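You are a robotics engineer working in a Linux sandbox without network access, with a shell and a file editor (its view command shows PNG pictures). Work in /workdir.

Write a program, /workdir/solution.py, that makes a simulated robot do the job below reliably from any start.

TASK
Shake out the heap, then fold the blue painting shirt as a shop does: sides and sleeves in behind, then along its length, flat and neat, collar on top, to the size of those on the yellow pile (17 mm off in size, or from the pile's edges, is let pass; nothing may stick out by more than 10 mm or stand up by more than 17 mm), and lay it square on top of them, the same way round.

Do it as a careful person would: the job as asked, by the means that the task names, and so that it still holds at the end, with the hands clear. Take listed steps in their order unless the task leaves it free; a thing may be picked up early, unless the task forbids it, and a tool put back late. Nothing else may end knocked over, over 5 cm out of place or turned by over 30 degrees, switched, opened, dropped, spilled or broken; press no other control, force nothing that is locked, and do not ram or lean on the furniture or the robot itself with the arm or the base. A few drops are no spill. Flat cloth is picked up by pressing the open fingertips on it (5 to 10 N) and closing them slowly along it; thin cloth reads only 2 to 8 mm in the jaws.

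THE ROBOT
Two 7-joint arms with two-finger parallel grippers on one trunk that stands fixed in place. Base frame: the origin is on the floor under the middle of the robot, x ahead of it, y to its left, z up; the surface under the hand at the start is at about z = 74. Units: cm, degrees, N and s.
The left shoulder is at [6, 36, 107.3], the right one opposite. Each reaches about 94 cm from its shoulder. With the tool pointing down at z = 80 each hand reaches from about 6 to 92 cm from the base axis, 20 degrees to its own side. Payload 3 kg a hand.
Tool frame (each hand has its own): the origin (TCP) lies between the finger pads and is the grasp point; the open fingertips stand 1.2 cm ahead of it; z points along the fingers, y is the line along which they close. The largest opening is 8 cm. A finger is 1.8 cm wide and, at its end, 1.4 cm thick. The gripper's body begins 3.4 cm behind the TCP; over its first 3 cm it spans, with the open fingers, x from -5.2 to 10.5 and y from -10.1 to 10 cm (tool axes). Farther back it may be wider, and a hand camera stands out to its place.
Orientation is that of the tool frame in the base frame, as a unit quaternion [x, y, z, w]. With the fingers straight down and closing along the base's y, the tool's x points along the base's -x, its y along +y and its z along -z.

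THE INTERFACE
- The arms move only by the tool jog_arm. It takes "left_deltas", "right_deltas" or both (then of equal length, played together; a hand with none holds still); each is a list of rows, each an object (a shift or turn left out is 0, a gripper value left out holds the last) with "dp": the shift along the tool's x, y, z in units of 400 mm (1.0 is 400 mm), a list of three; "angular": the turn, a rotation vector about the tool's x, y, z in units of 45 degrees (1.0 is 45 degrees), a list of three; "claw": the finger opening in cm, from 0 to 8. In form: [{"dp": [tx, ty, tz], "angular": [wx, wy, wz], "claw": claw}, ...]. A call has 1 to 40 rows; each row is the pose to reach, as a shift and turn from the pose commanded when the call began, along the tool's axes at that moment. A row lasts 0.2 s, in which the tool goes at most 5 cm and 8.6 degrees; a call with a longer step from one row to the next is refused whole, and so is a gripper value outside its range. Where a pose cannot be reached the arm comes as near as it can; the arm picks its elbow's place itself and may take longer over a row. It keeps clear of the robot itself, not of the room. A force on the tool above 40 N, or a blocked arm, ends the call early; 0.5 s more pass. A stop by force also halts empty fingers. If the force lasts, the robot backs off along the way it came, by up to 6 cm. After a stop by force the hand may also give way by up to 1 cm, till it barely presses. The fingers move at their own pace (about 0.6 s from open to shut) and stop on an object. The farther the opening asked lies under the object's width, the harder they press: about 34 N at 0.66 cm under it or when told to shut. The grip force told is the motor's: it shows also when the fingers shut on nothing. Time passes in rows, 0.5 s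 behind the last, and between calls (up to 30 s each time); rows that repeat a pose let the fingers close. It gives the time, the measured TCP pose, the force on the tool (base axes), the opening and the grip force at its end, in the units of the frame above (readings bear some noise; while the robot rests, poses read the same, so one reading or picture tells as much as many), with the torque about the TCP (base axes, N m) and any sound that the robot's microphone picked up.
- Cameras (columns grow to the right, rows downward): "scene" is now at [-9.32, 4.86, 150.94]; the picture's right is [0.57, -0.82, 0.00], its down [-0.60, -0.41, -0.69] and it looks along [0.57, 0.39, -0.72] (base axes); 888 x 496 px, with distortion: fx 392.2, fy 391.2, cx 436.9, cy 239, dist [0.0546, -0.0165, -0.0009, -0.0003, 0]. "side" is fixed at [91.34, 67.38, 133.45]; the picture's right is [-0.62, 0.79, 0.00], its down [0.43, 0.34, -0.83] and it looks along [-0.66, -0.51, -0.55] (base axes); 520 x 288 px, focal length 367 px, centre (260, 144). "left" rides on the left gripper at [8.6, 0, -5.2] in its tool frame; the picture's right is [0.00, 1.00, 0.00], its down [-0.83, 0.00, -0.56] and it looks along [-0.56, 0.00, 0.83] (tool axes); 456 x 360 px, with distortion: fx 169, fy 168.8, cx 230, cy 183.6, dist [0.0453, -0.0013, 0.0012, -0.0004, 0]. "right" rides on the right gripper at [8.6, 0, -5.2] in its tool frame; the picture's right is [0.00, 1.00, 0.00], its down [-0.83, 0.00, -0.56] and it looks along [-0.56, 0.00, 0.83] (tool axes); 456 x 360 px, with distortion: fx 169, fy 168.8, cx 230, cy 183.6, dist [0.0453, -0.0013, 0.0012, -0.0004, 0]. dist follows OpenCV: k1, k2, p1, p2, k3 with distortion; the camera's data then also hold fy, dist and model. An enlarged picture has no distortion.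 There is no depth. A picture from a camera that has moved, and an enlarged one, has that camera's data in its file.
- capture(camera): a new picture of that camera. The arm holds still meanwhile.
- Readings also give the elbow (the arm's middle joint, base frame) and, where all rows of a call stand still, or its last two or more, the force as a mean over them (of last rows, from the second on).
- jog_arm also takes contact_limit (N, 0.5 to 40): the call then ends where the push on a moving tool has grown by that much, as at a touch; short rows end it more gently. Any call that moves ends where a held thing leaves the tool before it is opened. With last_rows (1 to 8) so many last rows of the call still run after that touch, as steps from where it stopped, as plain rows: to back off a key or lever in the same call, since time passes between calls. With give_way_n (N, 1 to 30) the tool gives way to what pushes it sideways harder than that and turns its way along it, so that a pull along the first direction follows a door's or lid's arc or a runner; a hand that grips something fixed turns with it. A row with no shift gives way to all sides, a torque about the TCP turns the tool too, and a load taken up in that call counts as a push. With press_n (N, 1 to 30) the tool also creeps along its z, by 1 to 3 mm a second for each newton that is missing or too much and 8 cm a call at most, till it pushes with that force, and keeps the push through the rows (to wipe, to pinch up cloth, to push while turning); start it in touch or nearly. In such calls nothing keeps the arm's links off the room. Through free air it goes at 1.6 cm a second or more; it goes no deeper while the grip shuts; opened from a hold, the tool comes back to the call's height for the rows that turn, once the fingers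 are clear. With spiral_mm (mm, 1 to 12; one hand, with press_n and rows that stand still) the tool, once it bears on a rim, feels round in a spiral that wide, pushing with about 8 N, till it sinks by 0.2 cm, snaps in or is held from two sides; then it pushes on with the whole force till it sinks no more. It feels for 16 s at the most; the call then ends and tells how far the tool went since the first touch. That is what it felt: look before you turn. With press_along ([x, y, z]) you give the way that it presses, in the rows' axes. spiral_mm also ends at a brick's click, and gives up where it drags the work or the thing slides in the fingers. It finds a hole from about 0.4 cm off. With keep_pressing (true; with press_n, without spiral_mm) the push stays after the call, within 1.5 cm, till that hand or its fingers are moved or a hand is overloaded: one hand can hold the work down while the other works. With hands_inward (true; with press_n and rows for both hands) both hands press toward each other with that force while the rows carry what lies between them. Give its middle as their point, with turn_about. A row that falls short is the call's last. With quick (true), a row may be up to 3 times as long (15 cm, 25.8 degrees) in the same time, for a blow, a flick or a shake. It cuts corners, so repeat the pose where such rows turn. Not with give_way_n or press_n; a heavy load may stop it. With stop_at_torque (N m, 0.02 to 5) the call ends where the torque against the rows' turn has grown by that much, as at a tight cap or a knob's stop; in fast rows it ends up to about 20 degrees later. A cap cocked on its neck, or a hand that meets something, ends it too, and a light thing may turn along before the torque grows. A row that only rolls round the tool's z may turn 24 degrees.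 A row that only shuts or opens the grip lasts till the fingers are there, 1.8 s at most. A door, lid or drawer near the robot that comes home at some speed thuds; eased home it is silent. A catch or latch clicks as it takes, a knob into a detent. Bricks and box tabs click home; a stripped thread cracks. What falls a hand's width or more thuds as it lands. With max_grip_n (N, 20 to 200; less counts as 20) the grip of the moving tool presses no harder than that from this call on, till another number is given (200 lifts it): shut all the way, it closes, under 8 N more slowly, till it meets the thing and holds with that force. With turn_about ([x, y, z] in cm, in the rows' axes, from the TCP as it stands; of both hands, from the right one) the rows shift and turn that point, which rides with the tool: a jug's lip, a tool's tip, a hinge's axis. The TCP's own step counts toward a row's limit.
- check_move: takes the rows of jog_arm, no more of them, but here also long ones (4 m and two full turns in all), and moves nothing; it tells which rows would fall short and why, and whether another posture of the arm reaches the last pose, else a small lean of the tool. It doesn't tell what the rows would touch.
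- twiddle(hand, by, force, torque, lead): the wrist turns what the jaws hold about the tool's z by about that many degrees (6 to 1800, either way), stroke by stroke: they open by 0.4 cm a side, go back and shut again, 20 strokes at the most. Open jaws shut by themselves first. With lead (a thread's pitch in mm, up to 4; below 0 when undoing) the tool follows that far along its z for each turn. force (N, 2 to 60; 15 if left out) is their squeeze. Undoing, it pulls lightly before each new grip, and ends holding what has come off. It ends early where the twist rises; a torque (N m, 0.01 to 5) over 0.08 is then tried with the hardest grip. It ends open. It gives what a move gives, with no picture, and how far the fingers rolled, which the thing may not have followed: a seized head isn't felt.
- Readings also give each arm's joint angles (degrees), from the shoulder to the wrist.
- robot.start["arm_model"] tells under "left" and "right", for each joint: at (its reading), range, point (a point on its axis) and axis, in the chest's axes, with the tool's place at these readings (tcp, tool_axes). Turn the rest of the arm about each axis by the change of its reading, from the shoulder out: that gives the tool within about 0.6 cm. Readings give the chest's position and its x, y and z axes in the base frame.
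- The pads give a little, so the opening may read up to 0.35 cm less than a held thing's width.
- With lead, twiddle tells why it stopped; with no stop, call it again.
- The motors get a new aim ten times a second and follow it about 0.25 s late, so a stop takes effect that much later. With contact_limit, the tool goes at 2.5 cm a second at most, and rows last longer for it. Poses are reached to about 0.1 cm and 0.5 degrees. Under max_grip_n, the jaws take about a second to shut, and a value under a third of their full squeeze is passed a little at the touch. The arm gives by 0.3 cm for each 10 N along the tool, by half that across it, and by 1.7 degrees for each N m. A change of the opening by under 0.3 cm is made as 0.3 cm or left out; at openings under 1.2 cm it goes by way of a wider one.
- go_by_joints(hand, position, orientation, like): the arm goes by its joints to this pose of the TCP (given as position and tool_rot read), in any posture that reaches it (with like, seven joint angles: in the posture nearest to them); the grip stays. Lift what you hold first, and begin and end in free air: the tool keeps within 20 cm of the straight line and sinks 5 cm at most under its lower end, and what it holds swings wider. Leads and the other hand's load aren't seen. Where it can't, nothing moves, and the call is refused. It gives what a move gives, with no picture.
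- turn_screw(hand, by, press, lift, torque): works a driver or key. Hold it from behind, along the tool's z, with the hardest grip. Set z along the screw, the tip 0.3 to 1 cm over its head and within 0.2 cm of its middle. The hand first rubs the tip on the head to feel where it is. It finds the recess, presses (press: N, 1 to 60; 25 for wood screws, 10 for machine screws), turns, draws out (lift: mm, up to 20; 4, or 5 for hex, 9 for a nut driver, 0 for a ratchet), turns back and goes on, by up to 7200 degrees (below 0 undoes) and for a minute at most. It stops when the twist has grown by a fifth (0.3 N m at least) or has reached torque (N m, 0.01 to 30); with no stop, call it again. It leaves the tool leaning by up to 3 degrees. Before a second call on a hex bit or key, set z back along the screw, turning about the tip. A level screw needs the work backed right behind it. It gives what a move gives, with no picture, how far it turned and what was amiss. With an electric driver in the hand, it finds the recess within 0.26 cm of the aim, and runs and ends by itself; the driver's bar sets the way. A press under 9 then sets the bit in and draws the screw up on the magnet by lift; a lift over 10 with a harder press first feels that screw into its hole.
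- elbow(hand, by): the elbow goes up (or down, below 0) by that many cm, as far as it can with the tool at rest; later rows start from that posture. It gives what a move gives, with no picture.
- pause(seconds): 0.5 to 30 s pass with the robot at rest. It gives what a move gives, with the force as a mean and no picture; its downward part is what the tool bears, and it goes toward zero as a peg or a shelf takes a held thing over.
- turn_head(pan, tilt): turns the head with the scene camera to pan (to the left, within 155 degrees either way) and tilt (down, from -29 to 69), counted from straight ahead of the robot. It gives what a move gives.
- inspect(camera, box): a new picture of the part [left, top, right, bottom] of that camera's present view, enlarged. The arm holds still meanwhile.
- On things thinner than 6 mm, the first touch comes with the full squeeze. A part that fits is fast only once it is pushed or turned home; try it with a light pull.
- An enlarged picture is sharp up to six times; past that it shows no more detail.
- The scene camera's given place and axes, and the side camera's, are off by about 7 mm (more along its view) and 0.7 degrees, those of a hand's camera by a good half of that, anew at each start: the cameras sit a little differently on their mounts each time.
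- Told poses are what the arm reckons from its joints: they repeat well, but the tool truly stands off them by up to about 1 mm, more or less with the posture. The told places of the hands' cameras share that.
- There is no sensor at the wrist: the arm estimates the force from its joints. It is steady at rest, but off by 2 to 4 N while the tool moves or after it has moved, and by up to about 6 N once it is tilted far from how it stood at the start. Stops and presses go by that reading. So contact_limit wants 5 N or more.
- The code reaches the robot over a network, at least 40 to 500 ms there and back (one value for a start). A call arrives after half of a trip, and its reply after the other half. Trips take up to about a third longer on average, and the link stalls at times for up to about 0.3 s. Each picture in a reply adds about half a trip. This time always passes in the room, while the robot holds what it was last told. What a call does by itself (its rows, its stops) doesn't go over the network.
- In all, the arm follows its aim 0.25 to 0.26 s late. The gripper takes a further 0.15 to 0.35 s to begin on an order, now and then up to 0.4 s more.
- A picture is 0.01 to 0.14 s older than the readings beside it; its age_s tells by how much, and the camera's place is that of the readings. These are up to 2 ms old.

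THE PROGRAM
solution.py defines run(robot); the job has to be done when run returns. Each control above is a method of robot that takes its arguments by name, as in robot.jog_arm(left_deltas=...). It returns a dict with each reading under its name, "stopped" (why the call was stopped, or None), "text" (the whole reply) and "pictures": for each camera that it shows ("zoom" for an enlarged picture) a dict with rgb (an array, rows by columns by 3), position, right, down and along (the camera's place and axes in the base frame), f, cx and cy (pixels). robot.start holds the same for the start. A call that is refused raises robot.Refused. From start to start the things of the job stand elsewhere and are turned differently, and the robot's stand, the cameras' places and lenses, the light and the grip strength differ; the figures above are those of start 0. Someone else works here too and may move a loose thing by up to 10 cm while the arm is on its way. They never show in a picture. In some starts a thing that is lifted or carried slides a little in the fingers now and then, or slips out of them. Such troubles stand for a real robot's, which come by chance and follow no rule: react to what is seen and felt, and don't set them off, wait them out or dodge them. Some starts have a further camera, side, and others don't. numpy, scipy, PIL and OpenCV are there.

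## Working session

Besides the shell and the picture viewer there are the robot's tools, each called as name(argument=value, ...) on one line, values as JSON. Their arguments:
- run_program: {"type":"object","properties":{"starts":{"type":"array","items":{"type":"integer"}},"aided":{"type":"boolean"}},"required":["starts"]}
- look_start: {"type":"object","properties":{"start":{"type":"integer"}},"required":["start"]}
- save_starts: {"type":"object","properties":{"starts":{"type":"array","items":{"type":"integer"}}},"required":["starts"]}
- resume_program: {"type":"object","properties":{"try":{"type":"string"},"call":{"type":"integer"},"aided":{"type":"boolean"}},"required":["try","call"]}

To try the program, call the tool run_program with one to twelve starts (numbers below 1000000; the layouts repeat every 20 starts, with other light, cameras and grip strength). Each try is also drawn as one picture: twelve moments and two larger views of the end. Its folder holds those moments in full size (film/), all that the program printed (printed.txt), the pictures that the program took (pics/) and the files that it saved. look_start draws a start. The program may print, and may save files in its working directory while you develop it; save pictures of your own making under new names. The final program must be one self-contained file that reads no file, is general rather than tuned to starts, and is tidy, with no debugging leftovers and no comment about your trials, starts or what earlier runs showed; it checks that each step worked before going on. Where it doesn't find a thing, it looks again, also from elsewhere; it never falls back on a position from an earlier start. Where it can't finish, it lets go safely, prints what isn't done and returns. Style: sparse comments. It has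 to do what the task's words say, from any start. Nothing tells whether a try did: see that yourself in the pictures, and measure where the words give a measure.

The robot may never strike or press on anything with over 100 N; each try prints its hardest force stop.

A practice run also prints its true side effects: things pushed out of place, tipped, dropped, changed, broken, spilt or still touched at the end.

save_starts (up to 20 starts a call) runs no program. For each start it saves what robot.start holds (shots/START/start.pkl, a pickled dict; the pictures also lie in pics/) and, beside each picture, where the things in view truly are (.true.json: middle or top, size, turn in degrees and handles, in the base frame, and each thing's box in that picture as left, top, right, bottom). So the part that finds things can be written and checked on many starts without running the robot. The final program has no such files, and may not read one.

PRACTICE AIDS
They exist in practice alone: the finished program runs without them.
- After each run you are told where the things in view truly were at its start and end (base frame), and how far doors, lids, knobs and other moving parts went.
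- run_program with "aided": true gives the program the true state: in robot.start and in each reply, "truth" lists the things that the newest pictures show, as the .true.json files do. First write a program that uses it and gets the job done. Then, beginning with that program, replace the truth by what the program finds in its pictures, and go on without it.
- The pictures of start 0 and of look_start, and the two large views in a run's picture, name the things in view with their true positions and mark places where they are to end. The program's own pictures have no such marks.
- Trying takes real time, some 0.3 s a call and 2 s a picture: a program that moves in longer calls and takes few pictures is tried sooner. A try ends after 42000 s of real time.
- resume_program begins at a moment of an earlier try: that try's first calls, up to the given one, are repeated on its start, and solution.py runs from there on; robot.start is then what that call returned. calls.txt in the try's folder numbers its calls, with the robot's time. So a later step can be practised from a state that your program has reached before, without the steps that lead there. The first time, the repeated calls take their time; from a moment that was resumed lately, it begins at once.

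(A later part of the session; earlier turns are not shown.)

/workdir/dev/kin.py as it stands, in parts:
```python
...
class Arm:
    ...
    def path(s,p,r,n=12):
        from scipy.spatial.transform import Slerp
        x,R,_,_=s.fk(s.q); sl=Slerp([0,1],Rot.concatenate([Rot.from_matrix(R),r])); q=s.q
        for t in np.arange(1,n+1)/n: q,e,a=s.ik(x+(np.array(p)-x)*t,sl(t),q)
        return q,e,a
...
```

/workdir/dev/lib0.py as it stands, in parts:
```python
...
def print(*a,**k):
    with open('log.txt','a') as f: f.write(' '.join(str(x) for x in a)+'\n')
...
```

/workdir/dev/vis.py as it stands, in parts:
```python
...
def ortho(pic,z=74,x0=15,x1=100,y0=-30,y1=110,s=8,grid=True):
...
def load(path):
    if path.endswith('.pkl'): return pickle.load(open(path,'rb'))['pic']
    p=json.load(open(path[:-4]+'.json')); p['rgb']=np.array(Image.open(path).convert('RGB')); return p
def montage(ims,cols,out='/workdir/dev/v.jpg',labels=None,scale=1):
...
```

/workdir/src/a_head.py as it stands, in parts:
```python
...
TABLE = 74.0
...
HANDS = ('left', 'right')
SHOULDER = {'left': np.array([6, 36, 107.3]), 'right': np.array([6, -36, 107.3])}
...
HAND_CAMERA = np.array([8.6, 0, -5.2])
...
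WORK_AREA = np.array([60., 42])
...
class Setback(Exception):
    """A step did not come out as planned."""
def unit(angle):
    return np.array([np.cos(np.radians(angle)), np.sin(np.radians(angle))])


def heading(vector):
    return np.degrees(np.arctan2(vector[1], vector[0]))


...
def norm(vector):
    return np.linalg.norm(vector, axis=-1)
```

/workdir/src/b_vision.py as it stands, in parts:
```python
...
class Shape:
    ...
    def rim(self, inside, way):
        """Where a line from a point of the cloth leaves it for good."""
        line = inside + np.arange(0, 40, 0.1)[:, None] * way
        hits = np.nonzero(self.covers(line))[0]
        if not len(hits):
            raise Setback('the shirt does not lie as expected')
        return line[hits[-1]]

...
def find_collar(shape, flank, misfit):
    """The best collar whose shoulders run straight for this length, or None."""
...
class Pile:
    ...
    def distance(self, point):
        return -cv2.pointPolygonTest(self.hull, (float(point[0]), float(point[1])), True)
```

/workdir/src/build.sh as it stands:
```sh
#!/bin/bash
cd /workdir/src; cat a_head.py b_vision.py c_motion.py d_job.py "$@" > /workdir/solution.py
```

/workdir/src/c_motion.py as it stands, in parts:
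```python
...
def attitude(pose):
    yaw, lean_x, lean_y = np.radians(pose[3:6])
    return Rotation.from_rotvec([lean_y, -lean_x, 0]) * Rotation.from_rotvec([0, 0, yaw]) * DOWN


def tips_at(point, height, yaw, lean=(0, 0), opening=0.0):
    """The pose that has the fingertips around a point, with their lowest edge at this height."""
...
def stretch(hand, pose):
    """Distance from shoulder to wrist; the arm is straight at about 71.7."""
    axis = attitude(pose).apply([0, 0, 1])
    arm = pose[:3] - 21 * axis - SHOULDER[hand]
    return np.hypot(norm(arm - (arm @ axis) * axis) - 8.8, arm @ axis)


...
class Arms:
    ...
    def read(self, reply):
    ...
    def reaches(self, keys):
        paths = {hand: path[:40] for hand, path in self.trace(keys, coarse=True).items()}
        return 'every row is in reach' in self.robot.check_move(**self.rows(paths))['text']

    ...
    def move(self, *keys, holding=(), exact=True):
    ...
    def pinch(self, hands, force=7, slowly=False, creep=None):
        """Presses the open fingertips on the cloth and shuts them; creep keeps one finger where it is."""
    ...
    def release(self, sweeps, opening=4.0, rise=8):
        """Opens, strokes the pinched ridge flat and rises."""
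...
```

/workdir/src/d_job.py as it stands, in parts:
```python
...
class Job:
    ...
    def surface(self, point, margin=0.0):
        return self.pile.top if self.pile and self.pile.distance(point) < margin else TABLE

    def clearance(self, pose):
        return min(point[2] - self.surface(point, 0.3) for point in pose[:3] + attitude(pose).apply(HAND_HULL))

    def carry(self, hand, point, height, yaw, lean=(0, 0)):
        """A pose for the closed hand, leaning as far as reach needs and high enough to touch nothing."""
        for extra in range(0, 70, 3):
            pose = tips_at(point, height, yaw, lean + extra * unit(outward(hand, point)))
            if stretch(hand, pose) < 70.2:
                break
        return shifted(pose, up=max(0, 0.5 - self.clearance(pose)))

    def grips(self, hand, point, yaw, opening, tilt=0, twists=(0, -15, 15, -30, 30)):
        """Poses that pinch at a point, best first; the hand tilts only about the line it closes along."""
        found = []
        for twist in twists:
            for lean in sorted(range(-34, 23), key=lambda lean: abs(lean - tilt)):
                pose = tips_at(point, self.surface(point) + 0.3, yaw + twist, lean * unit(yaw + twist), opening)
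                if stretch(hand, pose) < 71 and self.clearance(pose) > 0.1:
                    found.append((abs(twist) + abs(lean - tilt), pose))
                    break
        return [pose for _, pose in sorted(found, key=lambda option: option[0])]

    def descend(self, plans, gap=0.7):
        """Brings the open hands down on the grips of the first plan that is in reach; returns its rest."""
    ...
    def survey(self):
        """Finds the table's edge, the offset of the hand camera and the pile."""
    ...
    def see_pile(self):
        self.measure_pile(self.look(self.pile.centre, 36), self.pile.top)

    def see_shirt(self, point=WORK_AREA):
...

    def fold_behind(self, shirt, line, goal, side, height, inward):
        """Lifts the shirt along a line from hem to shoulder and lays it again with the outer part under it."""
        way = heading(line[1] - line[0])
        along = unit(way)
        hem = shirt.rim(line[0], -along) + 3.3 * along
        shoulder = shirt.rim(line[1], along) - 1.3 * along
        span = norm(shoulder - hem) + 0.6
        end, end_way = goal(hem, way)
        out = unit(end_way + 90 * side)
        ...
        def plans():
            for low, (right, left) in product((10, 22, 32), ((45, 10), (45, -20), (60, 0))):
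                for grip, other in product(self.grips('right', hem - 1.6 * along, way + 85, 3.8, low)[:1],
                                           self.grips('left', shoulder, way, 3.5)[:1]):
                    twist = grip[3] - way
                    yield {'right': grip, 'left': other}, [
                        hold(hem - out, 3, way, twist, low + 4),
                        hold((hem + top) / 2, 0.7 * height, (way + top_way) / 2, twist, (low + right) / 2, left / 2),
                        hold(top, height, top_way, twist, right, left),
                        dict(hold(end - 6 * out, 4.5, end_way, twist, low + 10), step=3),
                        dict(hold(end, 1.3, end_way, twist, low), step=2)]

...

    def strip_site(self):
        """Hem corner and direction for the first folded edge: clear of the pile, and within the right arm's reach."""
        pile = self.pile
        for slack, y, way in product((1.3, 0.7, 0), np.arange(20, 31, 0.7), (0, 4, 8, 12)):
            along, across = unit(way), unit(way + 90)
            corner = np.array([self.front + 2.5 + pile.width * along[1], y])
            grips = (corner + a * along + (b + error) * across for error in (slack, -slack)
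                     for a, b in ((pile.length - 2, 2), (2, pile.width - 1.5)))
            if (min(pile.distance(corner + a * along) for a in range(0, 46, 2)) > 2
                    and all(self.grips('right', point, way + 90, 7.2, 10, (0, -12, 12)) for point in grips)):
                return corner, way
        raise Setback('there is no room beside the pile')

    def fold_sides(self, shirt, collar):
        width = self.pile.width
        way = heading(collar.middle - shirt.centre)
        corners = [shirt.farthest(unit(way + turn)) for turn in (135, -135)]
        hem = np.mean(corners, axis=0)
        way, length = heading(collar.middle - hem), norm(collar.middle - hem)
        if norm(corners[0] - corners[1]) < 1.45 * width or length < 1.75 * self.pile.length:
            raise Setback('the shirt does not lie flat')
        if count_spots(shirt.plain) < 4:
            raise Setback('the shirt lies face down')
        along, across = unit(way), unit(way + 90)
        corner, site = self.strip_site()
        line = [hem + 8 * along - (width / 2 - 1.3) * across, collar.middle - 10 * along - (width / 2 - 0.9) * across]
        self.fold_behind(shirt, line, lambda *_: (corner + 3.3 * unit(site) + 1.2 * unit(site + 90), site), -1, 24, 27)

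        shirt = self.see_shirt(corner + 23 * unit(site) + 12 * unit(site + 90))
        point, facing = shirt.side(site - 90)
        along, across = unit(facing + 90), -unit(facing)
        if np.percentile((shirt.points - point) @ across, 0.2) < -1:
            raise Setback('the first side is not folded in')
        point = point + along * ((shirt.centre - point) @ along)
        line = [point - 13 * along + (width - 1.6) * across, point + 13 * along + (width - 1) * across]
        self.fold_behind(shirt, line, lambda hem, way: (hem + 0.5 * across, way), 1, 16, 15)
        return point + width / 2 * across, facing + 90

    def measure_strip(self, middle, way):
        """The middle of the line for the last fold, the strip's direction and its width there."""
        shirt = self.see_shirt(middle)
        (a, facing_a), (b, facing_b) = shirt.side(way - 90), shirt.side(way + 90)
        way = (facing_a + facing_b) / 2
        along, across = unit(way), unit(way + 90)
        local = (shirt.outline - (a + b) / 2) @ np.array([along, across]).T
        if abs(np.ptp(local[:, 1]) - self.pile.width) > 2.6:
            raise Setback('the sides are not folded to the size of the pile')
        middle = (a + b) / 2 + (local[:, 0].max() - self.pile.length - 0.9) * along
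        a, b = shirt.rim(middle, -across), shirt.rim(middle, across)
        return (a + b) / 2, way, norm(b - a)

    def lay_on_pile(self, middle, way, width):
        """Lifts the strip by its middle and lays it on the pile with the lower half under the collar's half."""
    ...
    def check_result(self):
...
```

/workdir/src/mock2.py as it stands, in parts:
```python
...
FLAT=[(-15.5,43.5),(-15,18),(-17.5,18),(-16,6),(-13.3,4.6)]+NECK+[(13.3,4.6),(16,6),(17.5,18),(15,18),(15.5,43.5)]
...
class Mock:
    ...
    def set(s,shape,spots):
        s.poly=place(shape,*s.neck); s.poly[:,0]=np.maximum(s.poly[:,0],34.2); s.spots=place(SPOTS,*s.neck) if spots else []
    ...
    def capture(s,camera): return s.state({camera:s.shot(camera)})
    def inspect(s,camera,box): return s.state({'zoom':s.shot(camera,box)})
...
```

```bash
cd /workdir/src; python3 - <<'E'
def sub(f,a,b):
    s=open(f).read(); assert s.count(a)==1,(f,a,s.count(a)); open(f,'w').write(s.replace(a,b))
def between(f,a,b,new):
    s=open(f).read(); i=s.index(a); j=s.index(b,i) if b else len(s); open(f,'w').write(s[:i]+new+s[j:])
between('d_job.py','    def strip_site(','    def fold_sides','''    def strip_site(self):
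        """Hem corner and direction for the first folded edge: clear of the pile, and near the right arm."""
        pile, sites = self.pile, []
        for way, y in product(range(0, 16, 2), np.arange(20, 32, 0.25)):
            along, across = unit(way), unit(way + 90)
            corner = np.array([self.front + 2.2 + pile.width * along[1], y])
            if min(pile.distance(corner + a * along) for a in range(0, 46, 2)) > 1.3:
                hem, middle = (norm(corner + a * along + b * across - SHOULDER['right'][:2])
                               for a, b in ((2, pile.width - 1.5), (pile.length - 2, 2)))
                sites.append((max(hem - 3, middle), way, corner))
        if not sites:
            raise Setback('there is no room beside the pile')
        _, way, corner = min(sites, key=lambda site: site[0])
        return corner, way

''')
sub('d_job.py','''            for lean in sorted(range(-34, 23), key=lambda lean: abs(lean - tilt)):
                pose = tips_at(point, self.surface(point) + 0.3, yaw + twist, lean * unit(yaw + twist), opening)
                if stretch(hand, pose) < 71 and self.clearance(pose) > 0.1:
                    found.append((abs(twist) + abs(lean - tilt), pose))
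                    break
''','''            for limit, lean in product((70.7, 71.4), sorted(range(-34, 28), key=lambda lean: abs(lean - tilt))):
                pose = tips_at(point, self.surface(point) + 0.3, yaw + twist, lean * unit(yaw + twist), opening)
                if stretch(hand, pose) < limit and self.clearance(pose) > 0:
                    found.append((abs(twist) + abs(lean - tilt) + 15 * limit, pose))
                    break
''')
sub('d_job.py','(10, 22, 32)','(10, 20, 27)')
E
cat > z_dev.py <<'E'


# ================================================================ dev epilogue
import sys as _sys, time as _time, pickle as _pickle, traceback as _tb
_T0 = _time.time()
_plain_run = run


def _where():
    f, names = _sys._getframe(2), []
    while f:
        if f.f_code.co_name not in ('run', 'work', 'jog', 'move', '<genexpr>', '<listcomp>', 'call', '<module>', 'stage', 'reaches') and f.f_globals is globals():
            names.append(f.f_code.co_name)
        f = f.f_back
    return '/'.join(names[::-1])


class Logged:
    def __init__(self, robot):
        self.r, self.start, self.Refused, self.n = robot, robot.start, robot.Refused, 0

    def __getattr__(self, name):
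        def call(**kw):
            tag = _where()
            reply = getattr(self.r, name)(**kw)
            self.n += 1
            if name == 'check_move':
                if 'every row' not in reply['text']:
                    print(f'  #{self.n} CHECK {tag}: ' + reply['text'].replace('\n', ' ')[:260])
                return reply
            if name in ('capture', 'inspect'):
                print(f'  #{self.n} {name} {kw.get("camera")} {tag}')
                for t in reply.get('truth') or []:
                    if 'blue painting' in t['name']:
                        print('     truth', {k: v for k, v in t.items() if k not in ('name', 'box')})
                        break
                return reply
            s = f'#{self.n} t={reply["time_s"]:.1f} r={_time.time() - _T0:.0f} {tag if name == "jog_arm" else name}'
            for h in HANDS:
                s += ' | %s %s w%.2f F%s q%s' % (h[0], np.round(reply[h + '_position'], 1).tolist(), reply[h + '_grip_width'],
                                                 np.round(reply[h + '_contact_force']).astype(int).tolist(),
                                                 np.round(reply[h + '_joint angles']).astype(int)[[2, 4, 5]].tolist())
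            print(s.replace(', ', ','), reply['stopped'] or '', flush=True)
            for where, cameras in SNAP.items():
                if name == 'jog_arm' and tag.endswith(where):
                    for camera in cameras:
                        self.r.capture(camera=camera)
                        self.n += 1
                        print(f'  #{self.n} snap {camera}')
            return reply
        return call


def run(robot):
    try:
        stage(Logged(robot))
    except Exception:
        print(_tb.format_exc())
E
cat > y_back.py <<'E'

SNAP = {'fold_behind/pinch': HANDS, 'fold_behind/descend': ['right'], 'fold_behind': ['right'], 'lay_on_pile/pinch': HANDS, 'lay_on_pile': ['scene', 'left', 'right']}


def stage(robot):
    global count_spots
    count_spots = lambda cloth: 9
    job = Job(robot)
    job.survey()
    p = job.pile
    print('front', job.front, 'err', job.camera_error, 'pile', p.centre, p.facing, p.length, p.width, p.top)
    shirt = job.see_shirt(WORK_AREA - (0, 4))
    collar = find_collar(shirt, 0, 16)
    print('collar', collar.middle, collar.facing, collar.misfit)
    middle, way = job.fold_sides(shirt, collar)
    job.see_pile()
    try:
        strip = job.measure_strip(middle, way)
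    except Setback as s:
        print(s)
        return
    print('strip', strip)
    job.lay_on_pile(*strip)
    print(job.check_result())
    sideviews(job)
E
cat >> z_dev.py <<'E'


def sideviews(job):
    """Low oblique views of the finished pile."""
    pile = job.pile
    for way in (pile.facing - 90, pile.facing):
        target = np.r_[pile.centre, pile.top]
        for yaw in (way,):
            pose = np.r_[0, 0, 0, yaw, 35 * unit(yaw), 8].astype(float)
            axes = attitude(pose)
            pose[:3] = target - 30 * axes.apply([-0.56, 0, 0.83]) - axes.apply(HAND_CAMERA)
            pose[2] = max(pose[2], pile.top + 9)
            key = {'left': pose}
            if job.arms.reaches([key]):
                job.arms.move(key, exact=False)
                job.robot.inspect(camera='left', box=[128, 90, 332, 250])
E
./build.sh; python3 mock2.py - 0 8 17 15| cut -c1-200; tail -3 ../runs/007_start9/log.txt; grep -n "^\[" ../runs/007_start9/log.txt | tail -8
```

```text
== start 0
The folded shirt lies on the pile.
   time 197 checks 8
== start 8
The folded shirt lies on the pile.
   time 198 checks 8
== start 17
The folded shirt lies on the pile.
   time 197 checks 8
== start 15
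The folded shirt lies on the pile.
   time 199 checks 8
    SHORT check_result/look {'left': (5.7, 23.7, 9, [1.0, 34.0, 38.0, 89.0, 151.0, -33.0, -171.0])}
    untwist left
[neck pull] t=106.6 real=674 stop=None l:[79.4 37.5 82.6] F[-0.7, 0.8, 1.3] w4.02 r:[35.  -4.9 99.9] F[-1.2, -0.7, 0.8] w8.0
[look] t=109.8 real=680 stop=None l:[ 66.4  42.1 110.3] F[-2.6, 0.2, -1.0] w8.0 r:[35.  -4.9 99.9] F[-0.8, -0.6, 0.2] w8.0
   truth flat [[38.1, 25.9, 75.2], [40.0, 54.4, 75.0], [69.5, 51.2, 74.1], [67.9, 28.9, 76.1]] [80.3, 37.6, 74.7] 77.7 0.86
7:[lay] t=85.7 real=431 stop=None l:[66.  49.7 76.9] F[-1.5, 0.6, -0.8] w0.38 r:[63.9 26.5 76.8] F[-0.6, -0.8, 3.2] w0.24
9:[open] t=87.5 real=483 stop=None l:[66.  49.7 82.3] F[-2.0, 1.7, 0.1] w3.98 r:[63.9 26.5 82.2] F[-1.2, 0.7, -0.3] w4.04
10:[go] t=90.9 real=495 stop=None l:[ 58.   45.  105.1] F[-0.4, 0.2, 0.1] w7.98 r:[35.  -4.9 99.9] F[-0.7, 0.7, 0.5] w8.0
11:[look] t=93.2 real=503 stop=None l:[ 62.4  42.1 110.3] F[-1.9, -0.7, 1.1] w7.98 r:[35.  -4.9 99.9] F[-0.9, -0.4, 0.5] w8.0
13:[neck down] t=96.9 real=520 stop=None l:[67.8 37.5 76.1] F[-1.2, 0.2, 0.6] w3.98 r:[35.  -4.9 99.9] F[-1.6, -0.3, 0.9] w8.0
14:[neck shut] t=103.3 real=633 stop=None l:[67.8 37.6 75.5] F[-0.7, 0.6, 7.0] w0.32 r:[34.9 -4.9 99.9] F[-1.5, -0.4, 0.6] w8.0
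15:[neck pull] t=106.6 real=674 stop=None l:[79.4 37.5 82.6] F[-0.7, 0.8, 1.3] w4.02 r:[35.  -4.9 99.9] F[-1.2, -0.7, 0.8] w8.0
16:[look] t=109.8 real=680 stop=None l:[ 66.4  42.1 110.3] F[-2.6, 0.2, -1.0] w8.0 r:[35.  -4.9 99.9] F[-0.8, -0.6, 0.2] w8.0
```

```bash
cd /workdir/src; ./build.sh z_dev.py y_back.py; cat > t3.py <<'E'
from mock2 import *
g={}; exec(compile(open('/workdir/solution.py').read(),'solution.py','exec'),g)
m=Mock(9); m.neck=(np.array([81.,39]),0); m.set(FLAT,True); g['run'](m); print(m.warn)
E
python3 t3.py | cut -c1-190 | tail -42
```

```text
#19 t=36.8 r=3 fold_sides/fold_behind | l [77.3,21.2,76.5] w0.40 F[0,0,0] q[0,0,46] | r [39.9,21.0,76.7] w0.40 F[0,0,0] q[7,2,22] 
  #20 snap right
#21 t=38.8 r=3 fold_sides/fold_behind/release | l [77.3,19.2,84.5] w3.50 F[0,0,0] q[0,0,52] | r [37.9,21.0,84.7] w3.50 F[0,0,0] q[7,3,28] 
#22 t=41.9 r=3 fold_sides/see_shirt/look | l [66.0,32.0,114.3] w8.00 F[0,0,0] q[-2,2,101] | r [62.0,-20.0,100.0] w8.00 F[0,0,0] q[-13,3,54] 
  #23 inspect left fold_sides/see_shirt/look
#25 t=46.9 r=3 fold_sides/fold_behind/descend | l [77.3,38.0,76.2] w3.50 F[0,0,0] q[-2,2,43] | r [39.0,36.5,76.3] w3.80 F[0,0,0] q[7,-4,43] 
  #26 snap right
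#27 t=52.8 r=3 fold_sides/fold_behind/pinch | l [77.3,38.0,76.2] w0.40 F[0,0,0] q[-2,2,43] | r [40.6,36.6,76.3] w0.40 F[0,0,0] q[6,-2,45] 
  #28 snap left
  #29 snap right
#30 t=57.3 r=3 fold_sides/fold_behind | l [77.9,38.5,76.5] w0.40 F[0,0,0] q[-1,1,44] | r [40.6,37.2,76.7] w0.40 F[0,0,0] q[0,6,48] 
  #31 snap right
#32 t=59.3 r=3 fold_sides/fold_behind/release | l [77.9,40.5,84.5] w3.50 F[0,0,0] q[-1,1,50] | r [38.6,37.2,84.7] w3.50 F[0,0,0] q[0,6,49] 
#33 t=63.0 r=3 see_pile/look | l [70.0,9.3,102.3] w8.00 F[0,0,0] q[6,3,96] | r [62.0,-20.0,100.0] w8.00 F[0,0,0] q[-21,5,54] 
  #34 inspect left see_pile/look
#35 t=65.4 r=4 measure_strip/see_shirt/look | l [64.8,29.3,114.3] w8.00 F[0,0,0] q[0,2,100] | r [62.0,-20.0,100.0] w8.00 F[0,0,0] q[-17,4,54] 
  #36 inspect left measure_strip/see_shirt/look
strip (array([58.49771064, 29.51227322]), np.float32(1.9568138), np.float64(18.699999665903544))
#38 t=70.4 r=4 lay_on_pile/descend | l [58.2,37.4,76.4] w7.20 F[0,0,0] q[5,40,29] | r [58.8,22.0,76.3] w7.20 F[0,0,0] q[5,1,48] 
#39 t=79.2 r=4 lay_on_pile/pinch | l [58.2,37.4,76.4] w0.40 F[0,0,0] q[5,40,30] | r [58.8,22.0,76.3] w0.40 F[0,0,0] q[3,2,48] 
  #40 snap left
  #41 snap right
#42 t=83.7 r=4 lay_on_pile | l [81.2,11.7,105.1] w0.40 F[0,0,0] q[7,17,40] | r [76.9,-3.3,105.1] w0.40 F[0,0,0] q[-9,-2,32] 
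  #43 snap scene
  #44 snap left
  #45 snap right
#46 t=88.0 r=4 lay_on_pile | l [61.7,17.3,81.5] w0.40 F[0,0,0] q[52,33,-24] | r [57.4,2.3,81.5] w0.40 F[0,0,0] q[-41,-7,-10] 
  #47 snap scene
  #48 snap left
  #49 snap right
#50 t=90.6 r=4 lay_on_pile | l [57.8,18.4,90.5] w3.00 F[0,0,0] q[65,30,-16] | r [53.6,3.5,90.5] w3.00 F[0,0,0] q[-54,-6,-2] 
  #51 snap scene
  #52 snap left
  #53 snap right
#54 t=96.6 r=4 check_result/look | l [70.4,9.1,102.3] w8.00 F[0,0,0] q[11,0,97] | r [62.0,-20.0,100.0] w8.00 F[0,0,0] q[-30,7,54] 
  #55 inspect left check_result/look
None
#57 t=101.0 r=5 sideviews | l [73.6,24.5,89.6] w8.00 F[0,0,0] q[27,18,62] | r [62.0,-20.0,100.0] w8.00 F[0,0,0] q[-30,7,54] 
  #58 inspect left sideviews
#60 t=105.4 r=5 sideviews | l [51.3,12.2,89.6] w8.00 F[0,0,0] q[29,56,-25] | r [62.0,-20.0,100.0] w8.00 F[0,0,0] q[-30,7,54] 
  #61 inspect left sideviews
['GAP stage/fold_sides/fold_behind/pinch/call 1.9', 'GAP stage/fold_sides/fold_behind/call 0.7', 'GAP stage/fold_sides/fold_behind/pinch/call 1.4', 'GAP stage/fold_sides/fold_behind/call 0.9
```

resume_program(try="007_start9", call=62, aided=true)

```text
start 9: the program ran to its end; ended at 172 s after 36 calls; force stops 0; side effects: none; picture: runs/015_start9/film.png
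truly, at the start (base frame, cm): blue painting shirt middle [56.6, 37.8, 77.0], its own corners (two of the hem, then the upper outer ends) [[63.7, 38.6, 74.2], [58.2, 37.9, 74.1], [53.0, 47.9, 74.1], [62.6, 30.2, 74.1]], the middle of its top edge [48.0, 40.4, 74.4], 20% lying open; folded yellow painting shirt middle [68.7, 7.2, 77.1], turned -106.0 degrees
truly, at the end (base frame, cm): blue painting shirt middle [60.8, 29.8, 74.9], its own corners (two of the hem, then the upper outer ends) [[38.8, 21.8, 74.2], [39.7, 37.1, 74.1], [72.4, 28.9, 74.1], [70.0, 30.0, 74.7]], the middle of its top edge [80.3, 30.1, 74.4], 54% lying open; teal paint pan middle [60.5, -19.5, 74.7], turned -86.0 degrees; brown paint pan middle [67.0, -19.5, 74.7], turned -92.0 degrees; pink paint pan middle [60.5, -24.7, 74.7], turned -93.0 degrees; yellow paint pan middle [67.0, -24.7, 74.7], turned -90.0 degrees; orange paint pan middle [54.0, -19.5, 74.7], turned -89.0 degrees; beige paint pan middle [54.0, -24.7, 74.7], turned -87.0 degrees; grey paint pan middle [60.5, -29.9, 74.7], turned -91.0 degrees; black paint pan middle [67.0, -29.9, 74.7], turned -88.0 degrees; purple paint pan middle [73.5, -19.5, 74.7], turned -89.0 degrees; green paint pan middle [73.5, -24.7, 74.7], turned -87.0 degrees; blue paint pan middle [54.0, -29.9, 74.7], turned -94.0 degrees; red paint pan middle [73.5, -29.9, 74.7], turned -94.0 degrees; folded yellow painting shirt middle [69.1, 7.0, 77.1], turned -106.0 degrees; walnut palette block middle [66.5, -47.5, 75.9], turned -90.0 degrees; folded yellow painting shirt middle [69.9, 7.1, 75.0], turned -109.0 degrees
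] q[29,-35,40] 
  #17 snap left
  #18 snap right
#19 t=146.0 r=230 fold_sides/fold_behind | l [78.2,21.2,76.0] w0.36 F[-1,0,2] q[12,-13,49] | r [40.1,20.9,76.2] w0.30 F[-1,-1,1] q[30,-36,28] 
  #20 snap right
#21 t=148.2 r=263 fold_sides/fold_behind/release | l [78.1,19.2,84.0] w3.46 F[-2,0,2] q[13,-12,55] | r [38.0,20.9,84.3] w3.49 F[-1,-1,2] q[37,-32,33] 
#22 t=151.9 r=270 fold_sides/see_shirt/look | l [66.2,32.0,114.3] w7.96 F[-1,0,0] q[13,-3,102] | r [62.0,-19.9,100.0] w8.00 F[-1,0,1] q[32,-8,54] 
  #23 inspect left fold_sides/see_shirt/look
     truth {'centre': [60.4, 31.6, 74.7], 'corners': [[38.1, 44.6, 74.9], [38.8, 20.3, 74.9], [77.9, 19.7, 75.0], [75.7, 45.5, 74.6]], 'top_z': 77.4, 'own_corners': [[38.7, 21.4, 74.2], [38.1, 44.6, 74.9], [68.6, 45.0, 74.1], [70.3, 28.8, 75.3]], 'lies_open': 0.73, 'neck': [80.2, 28.6, 74.4]}
#25 t=157.2 r=285 fold_sides/fold_behind/descend | l [77.8,37.7,76.2] w3.46 F[-2,1,0] q[9,-11,44] | r [39.0,36.9,76.2] w3.83 F[-1,-1,1] q[33,-37,49] 
  #26 snap right
#27 t=160.0 r=329 fold_sides/fold_behind/pinch | l [77.9,37.6,75.5] w0.38 F[-3,1,9] q[9,-10,43] | r [40.5,37.2,75.5] w0.32 F[-2,0,9] q[33,-36,50] 
  #28 snap left
  #29 snap right
#30 t=164.0 r=391 fold_sides/fold_behind | l [78.3,38.1,76.1] w0.38 F[0,0,2] q[8,-9,45] | r [40.9,37.5,76.2] w0.32 F[-1,-1,1] q[32,-34,47] 
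  #31 snap right
#32 t=166.2 r=422 fold_sides/fold_behind/release | l [78.2,40.1,84.0] w3.46 F[0,1,0] q[8,-8,51] | r [38.8,37.5,84.2] w3.52 F[-1,0,1] q[34,-33,48] 
#33 t=170.1 r=434 see_pile/look | l [70.4,9.2,102.2] w7.98 F[-2,1,-1] q[15,-3,97] | r [61.8,-20.1,100.2] w7.96 F[-2,-1,0] q[32,-7,54] 
  #34 inspect left see_pile/look
     truth {'centre': [60.8, 29.8, 74.9], 'corners': [[40.3, 41.2, 75.4], [39.9, 20.1, 74.9], [78.3, 21.2, 75.2], [79.2, 39.4, 74.7]], 'top_z': 77.2, 'own_corners': [[38.8, 21.8, 74.2], [39.7, 37.1, 74.1], [72.4, 28.9, 74.1], [70.0, 30.0, 74.7]], 'lies_open': 0.54, 'neck': [80.3, 30.1, 74.4]}
#35 t=172.3 r=440 measure_strip/see_shirt/look | l [65.4,29.2,114.4] w7.98 F[-3,0,1] q[14,-2,101] | r [62.0,-20.0,100.0] w7.96 F[-1,0,0] q[31,-8,54] 
  #36 inspect left measure_strip/see_shirt/look
     truth {'centre': [60.8, 29.8, 74.9], 'corners': [[40.3, 41.2, 75.4], [39.9, 20.1, 74.9], [78.3, 21.2, 75.2], [79.2, 39.4, 74.7]], 'top_z': 77.2, 'own_corners': [[38.8, 21.8, 74.2], [39.7, 37.1, 74.1], [72.4, 28.9, 74.1], [70.0, 30.0, 74.7]], 'lies_open': 0.54, 'neck': [80.3, 30.1, 74.4]}
the sides are not folded to the size of the pile
```

```bash
cd /workdir; head -32 runs/015_start9/printed.txt | cut -c1-260; ls runs/015_start9/pics | grep png
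```

```text
#1 t=111.0 r=3 turn_head | l [66.4,42.0,110.3] w8.00 F[-3,0,0] q[8,-4,96] | r [34.9,-4.9,100.0] w8.00 F[-1,-1,0] q[39,16,50] 
#2 t=115.8 r=13 survey/look | l [54.8,42.0,113.2] w8.00 F[0,1,1] q[8,4,58] | r [56.5,-17.1,100.0] w8.00 F[0,0,0] q[27,-2,51] 
#3 t=117.8 r=19 survey/look | l [50.6,42.0,114.3] w8.00 F[-1,1,1] q[-2,2,48] | r [62.0,-20.0,100.0] w8.00 F[-2,0,0] q[24,-6,54] 
  #4 inspect left survey/look
     truth {'centre': [61.2, 38.9, 74.5], 'corners': [[37.8, 25.0, 74.4], [76.7, 24.1, 75.5], [77.6, 53.0, 74.6], [39.8, 55.4, 74.6]], 'top_z': 77.7, 'own_corners': [[38.1, 25.9, 75.2], [40.0, 54.4, 75.0], [69.5, 51.2, 74.1], [67.9, 28.9, 76.1]], 'lies_open': 
#5 t=122.5 r=29 survey/look | l [59.9,42.0,114.3] w8.00 F[-2,0,1] q[14,-2,83] | r [62.0,-20.0,100.1] w8.00 F[0,1,1] q[24,-6,54] 
#6 t=124.5 r=34 survey/look | l [63.5,42.0,114.3] w8.00 F[-2,1,1] q[11,-4,99] | r [62.0,-20.0,100.0] w8.00 F[-1,0,0] q[24,-5,54] 
  #7 inspect left survey/look
     truth {'centre': [61.2, 38.9, 74.5], 'corners': [[37.8, 25.0, 74.4], [76.7, 24.1, 75.5], [77.6, 53.0, 74.6], [39.8, 55.4, 74.6]], 'top_z': 77.7, 'own_corners': [[38.1, 25.9, 75.2], [40.0, 54.4, 75.0], [69.5, 51.2, 74.1], [67.9, 28.9, 76.1]], 'lies_open': 
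  #8 capture left survey/wide_views
     truth {'centre': [61.2, 38.9, 74.5], 'corners': [[37.8, 25.0, 74.4], [76.7, 24.1, 75.5], [77.6, 53.0, 74.6], [39.8, 55.4, 74.6]], 'top_z': 77.7, 'own_corners': [[38.1, 25.9, 75.2], [40.0, 54.4, 75.0], [69.5, 51.2, 74.1], [67.9, 28.9, 76.1]], 'lies_open': 
#9 t=128.9 r=47 survey/look | l [70.1,9.7,102.3] w8.00 F[-1,0,1] q[20,-6,96] | r [62.0,-19.9,100.0] w8.00 F[-1,-1,0] q[24,-6,54] 
  #10 inspect left survey/look
     truth {'centre': [61.2, 38.9, 74.5], 'corners': [[37.8, 25.0, 74.4], [76.7, 24.1, 75.5], [77.6, 53.0, 74.6], [39.8, 55.4, 74.6]], 'top_z': 77.7, 'own_corners': [[38.1, 25.9, 75.2], [40.0, 54.4, 75.0], [69.5, 51.2, 74.1], [67.9, 28.9, 76.1]], 'lies_open': 
front 34.599999999999966 err [-0.09196679  0.12822285] pile [69.05803593  7.14003523] -16.287354 22.805381741494244 19.03447440022596 77.4
#11 t=132.8 r=55 see_shirt/look | l [66.5,37.7,114.3] w8.00 F[-2,1,0] q[13,-5,102] | r [62.0,-20.1,100.0] w8.00 F[-2,0,1] q[24,-6,54] 
  #12 inspect left see_shirt/look
     truth {'centre': [61.2, 38.9, 74.5], 'corners': [[37.8, 25.0, 74.4], [76.7, 24.1, 75.5], [77.6, 53.0, 74.6], [39.8, 55.4, 74.6]], 'top_z': 77.7, 'own_corners': [[38.1, 25.9, 75.2], [40.0, 54.4, 75.0], [69.5, 51.2, 74.1], [67.9, 28.9, 76.1]], 'lies_open': 
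collar [81.7830071  37.89147857] -4.392709606202928 6.005475517379088
#14 t=138.4 r=80 fold_sides/fold_behind/descend | l [78.2,29.5,76.2] w3.46 F[-2,0,1] q[12,-14,46] | r [39.1,31.8,76.3] w3.79 F[-1,0,1] q[30,-36,39] 
  #15 snap right
#16 t=140.7 r=119 fold_sides/fold_behind/pinch | l [78.4,29.5,75.5] w0.38 F[-1,1,9] q[12,-14,45] | r [40.7,32.1,75.6] w0.32 F[-2,0,10] q[29,-35,40] 
  #17 snap left
  #18 snap right
#19 t=146.0 r=230 fold_sides/fold_behind | l [78.2,21.2,76.0] w0.36 F[-1,0,2] q[12,-13,49] | r [40.1,20.9,76.2] w0.30 F[-1,-1,1] q[30,-36,28] 
  #20 snap right
#21 t=148.2 r=263 fold_sides/fold_behind/release | l [78.1,19.2,84.0] w3.46 F[-2,0,2] q[13,-12,55] | r [38.0,20.9,84.3] w3.49 F[-1,-1,2] q[37,-32,33] 
#22 t=151.9 r=270 fold_sides/see_shirt/look | l [66.2,32.0,114.3] w7.96 F[-1,0,0] q[13,-3,102] | r [62.0,-19.9,100.0] w8.00 F[-1,0,1] q[32,-8,54] 
  #23 inspect left fold_sides/see_shirt/look
     truth {'centre': [60.4, 31.6, 74.7], 'corners': [[38.1, 44.6, 74.9], [38.8, 20.3, 74.9], [77.9, 19.7, 75.0], [75.7, 45.5, 74.6]], 'top_z': 77.4, 'own_corners': [[38.7, 21.4, 74.2], [38.1, 44.6, 74.9], [68.6, 45.0, 74.1], [70.3, 28.8, 75.3]], 'lies_open': 
#25 t=157.2 r=285 fold_sides/fold_behind/descend | l [77.8,37.7,76.2] w3.46 F[-2,1,0] q[9,-11,44] | r [39.0,36.9,76.2] w3.83 F[-1,-1,1] q[33,-37,49] 
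  #26 snap right
083_zoom.png
088_zoom.png
092_zoom.png
093_left.png
095_zoom.png
098_zoom.png
102_right.png
104_left.png
105_right.png
108_right.png
111_zoom.png
115_right.png
117_left.png
118_right.png
120_right.png
124_zoom.png
126_zoom.png
```

```bash
cd /workdir/src; cat > v.py <<'E'
import sys; sys.path.insert(0,'/workdir/dev')
from vis import load,ortho,montage
import glob,cv2,numpy as np
def P(run,n): return load(glob.glob(f'/workdir/runs/{run}/pics/{n:03d}_*.png')[0])
def O(run,n,z=74.3,box=(28,92,8,68),s=8): return ortho(P(run,n),z,*box,s=s)
E
python3 -c "
from v import *
r='015_start9'
montage([O(r,98),O(r,111),O(r,126)]+[P(r,n)['rgb'] for n in (102,105,108,115,118,120)],3)"
```

```text
(no output)
```

View /workdir/dev/v.jpg

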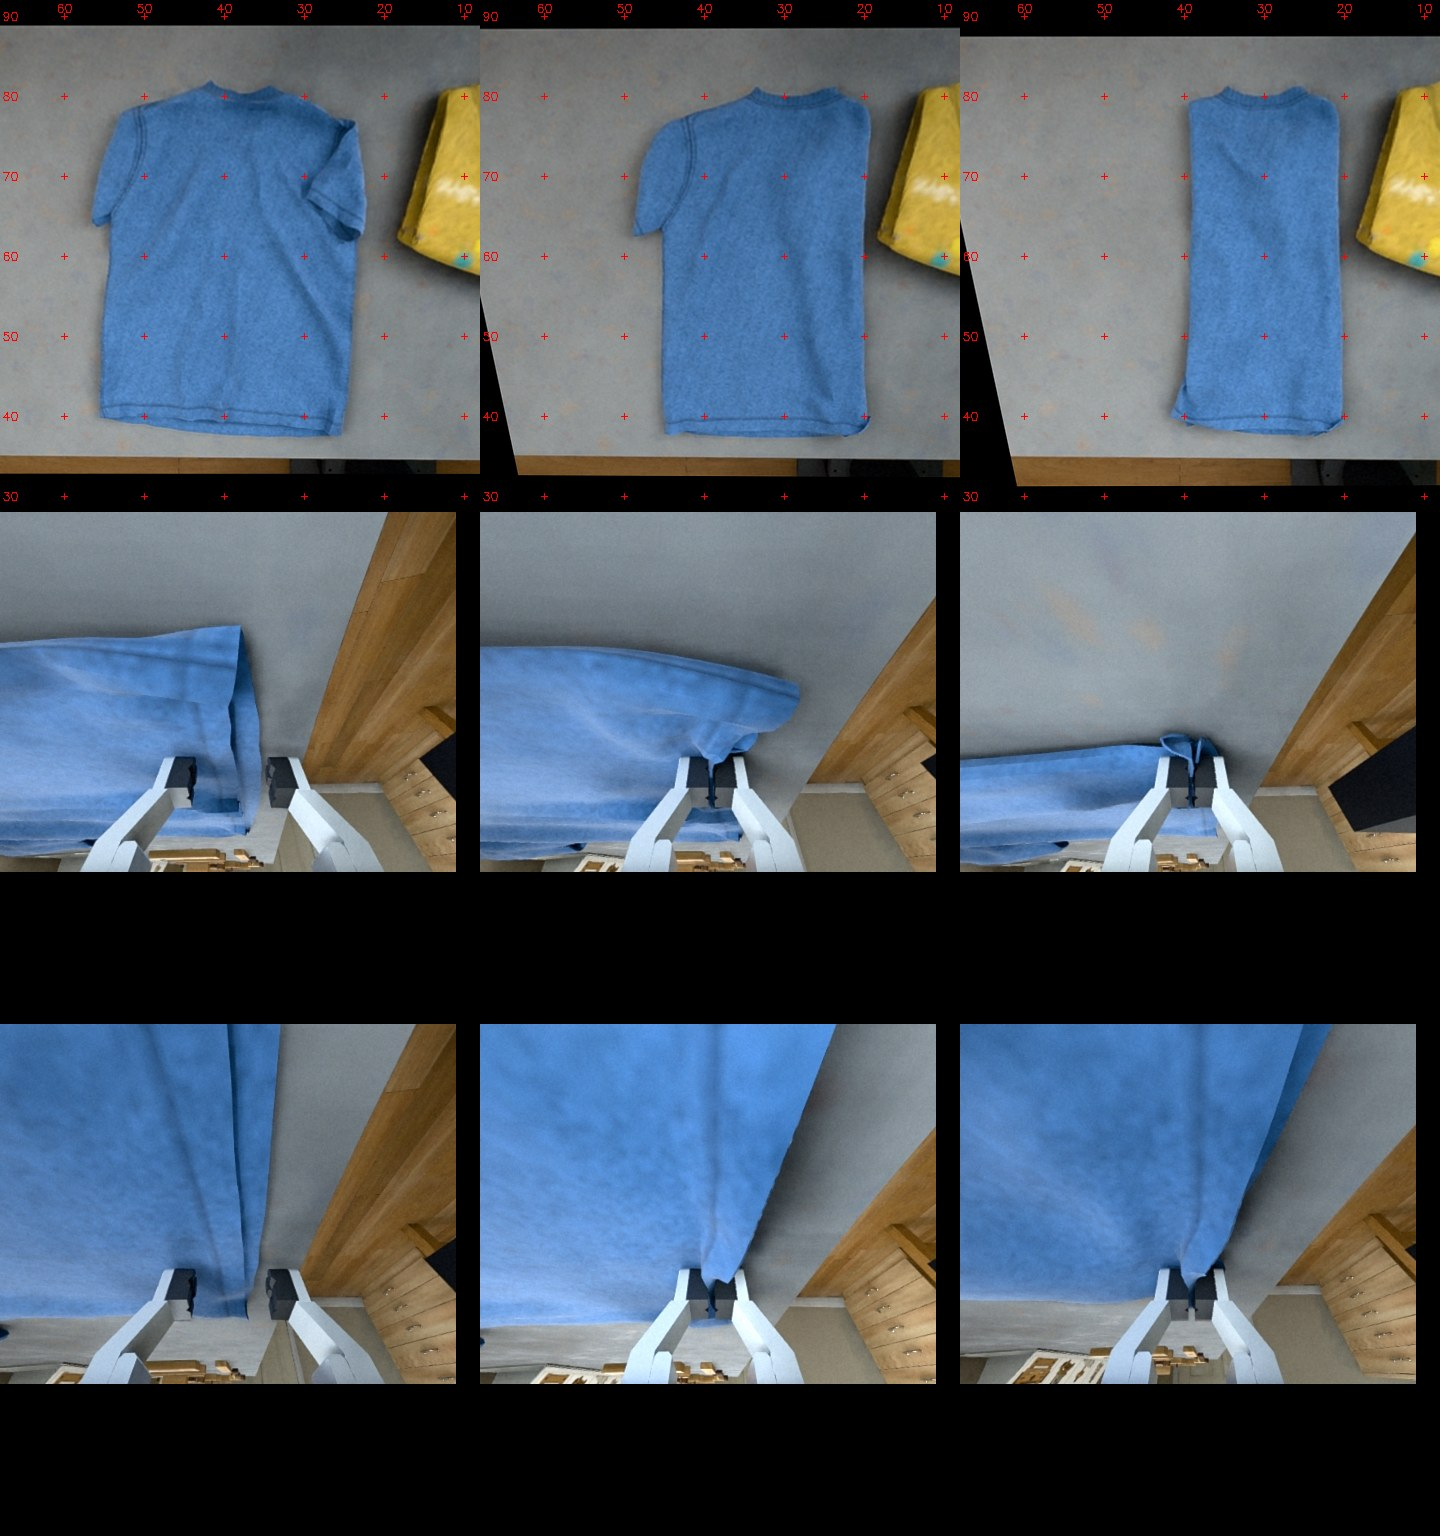

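```bash
cd /workdir/src; python3 -c "
from v import *
r='015_start9'
c=lambda n:cv2.resize(P(r,n)['rgb'][190:330,150:330],None,fx=3,fy=3,interpolation=cv2.INTER_CUBIC)
montage([O(r,111,box=(34,50,15,33),s=28),O(r,126,box=(34,50,30,48),s=28),O(r,126,box=(34,50,15,33),s=28),c(105),c(108),c(120)],3)"
```

```text
(no output)
```

View /workdir/dev/v.jpg

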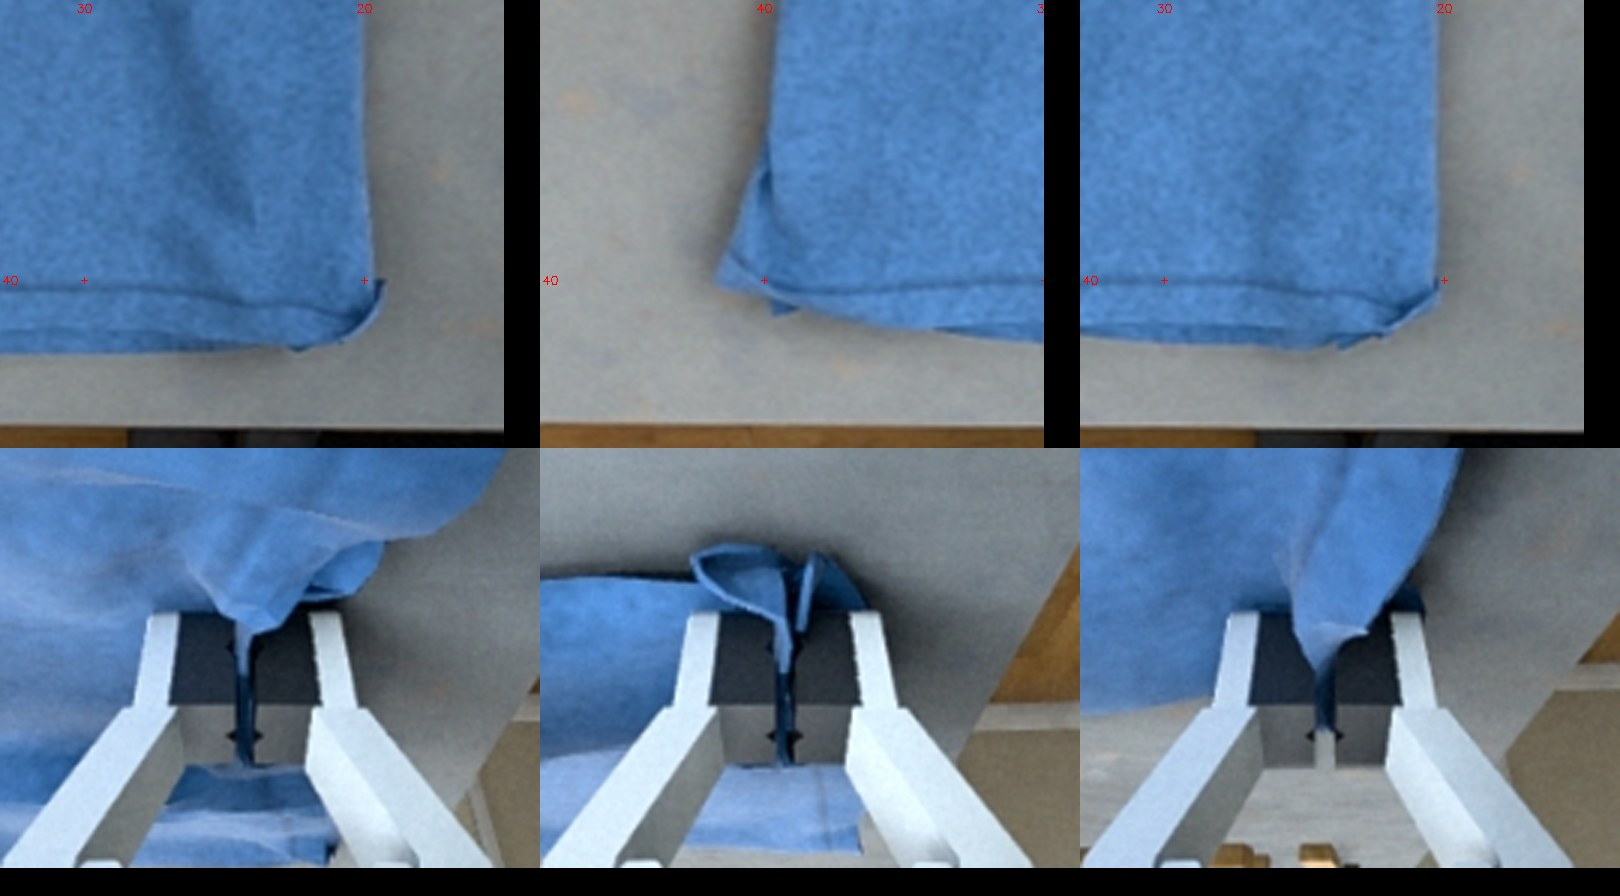

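```bash
cd /workdir/src; cat > ed.py <<'E'
def sub(f,a,b):
    s=open(f).read(); assert s.count(a)==1,(f,a,s.count(a)); open(f,'w').write(s.replace(a,b))
def between(f,a,b,new):
    s=open(f).read(); i=s.index(a); j=s.index(b,i) if b else len(s); open(f,'w').write(s[:i]+new+s[j:])
E
python3 - <<'E'
from ed import *
between('d_job.py','    def fold_behind(','    def strip_site(','''    def fold_behind(self, shirt, line, goal, side, heights, inward):
        """Lifts the shirt along a line from hem to shoulder and lays it again with the outer part under it."""
        way = heading(line[1] - line[0])
        along = unit(way)
        hem = shirt.rim(np.mean(line, axis=0), -along) + 3.3 * along
        shoulder = shirt.rim(np.mean(line, axis=0), along) - 1.3 * along
        span = norm(shoulder - hem) + 0.6
        end, end_way = goal(hem, way)
        out = unit(end_way + 90 * side)
        # The hem has less to lay under than the sleeve, so its hand need not go as far.
        swing = inward
        while norm(end - swing * out - SHOULDER['right'][:2]) > 90 and swing > 10:
            swing -= 1
        top, top_way = end - swing * out, end_way - side * np.degrees(np.arcsin((inward - swing) / span))

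        def hold(point, lifts, way, twist, right, left=0):
            far = point + np.sqrt(span ** 2 - (lifts[1] - lifts[0]) ** 2) * unit(way)
            return {'right': self.carry('right', point, TABLE + lifts[0], way + twist, right * unit(way + 90)),
                    'left': self.carry('left', far, TABLE + lifts[1], way, left * unit(way + 90))}

        def plans():
            for low, (right, left) in product((10, 20, 27), ((15, 0), (45, 10), (45, -20))):
                for grip, other in product(self.grips('right', hem - 1.6 * along, way + 85, 3.8, low)[:1],
                                           self.grips('left', shoulder, way, 3.5)[:1]):
                    twist = grip[3] - way
                    yield {'right': grip, 'left': other}, [
                        hold(hem - out, (3, 3), way, twist, low),
                        hold((hem + top) / 2, 0.75 * np.array(heights), (way + top_way) / 2, twist,
                             (low + right) / 2, left / 2),
                        hold(top, heights, top_way, twist, right, left),
                        dict(hold(end - 7 * out, (4, 5), end_way, twist, low), step=3),
                        dict(hold(end, (1.3, 1.3), end_way, twist, low), step=2)]

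        rest = self.descend(plans())
        self.arms.pinch(HANDS, 9, slowly=True, creep={'right': along})
        self.arms.move(*rest, holding=HANDS)
        self.arms.release({'left': 2 * out, 'right': -2 * unit(end_way)}, 3.5)

''')
between('d_job.py',"        line = [hem + 8 * along","        shirt = self.see_shirt(corner",'''        # The sides go in farther at the hem, so that the lower half will lie hidden under the upper.
        line = [hem - (width / 2 - 2.3) * across, collar.middle - (width / 2 - 0.4) * across]
        goal = corner + 3.3 * unit(site) + 1.2 * unit(site + 90), site
        self.fold_behind(shirt, line, lambda *_: goal, -1, (16, 24), 27)

''')
between('d_job.py',"        line = [point - 13 * along","        return point + width","""        line = [point - 20 * along + (width - 4.2) * across, point + 20 * along + (width - 0.2) * across]
        self.fold_behind(shirt, line, lambda hem, way: (hem + 0.5 * across, way), 1, (12, 18), 15)
""")
sub('d_job.py',"return point + width / 2 * across, facing + 90","return point + width / 2 * across, facing + 92")
sub('y_back.py',"""        print(s)
        return
""","""        print(s)
        return
""")
sub('z_dev.py',"print('     truth', {k: v for k, v in t.items() if k not in ('name', 'box')})","print('     truth', *(f'{k}={t.get(k)}'.replace(' ', '') for k in ('corners', 'own_corners', 'neck', 'top_z')))")
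sub('d_job.py',"self.pile.width) > 2.6:","self.pile.width) > 3.6:")
E
./build.sh; python3 mock2.py g 0 9| cut -c1-200;  ./build.sh z_dev.py y_back.py; python3 t3.py | tail -3 | cut -c1-200
```

```text
== start 0
The folded shirt lies on the pile.
   time 197 checks 8
    GAP fold_sides/fold_behind/descend 1.3
    GAP fold_sides/fold_behind/pinch 0.5
    GAP fold_sides/fold_behind -0.6
    GAP fold_sides/fold_behind/release 2.0
    GAP fold_sides/fold_behind/pinch 1.9
    GAP fold_sides/fold_behind 1.2
    GAP fold_sides/fold_behind/release 1.7
== start 9
The folded shirt lies on the pile.
   time 198 checks 8
    GAP fold_sides/fold_behind/descend 1.7
    GAP fold_sides/fold_behind/pinch 0.8
    GAP fold_sides/fold_behind -0.3
    GAP fold_sides/fold_behind 1.5
    GAP fold_sides/fold_behind/release 1.2
#60 t=105.6 r=5 sideviews | l [51.3,12.2,89.6] w8.00 F[0,0,0] q[29,56,-25] | r [62.0,-20.0,100.0] w8.00 F[0,0,0] q[-30,7,54] 
  #61 inspect left sideviews
['GAP stage/fold_sides/fold_behind/pinch/call 1.7', 'GAP stage/fold_sides/fold_behind/call -0.0', 'GAP stage/fold_sides/fold_behind/call 1.8', 'GAP stage/fold_sides/fold_behind/release/call 1.4']
```

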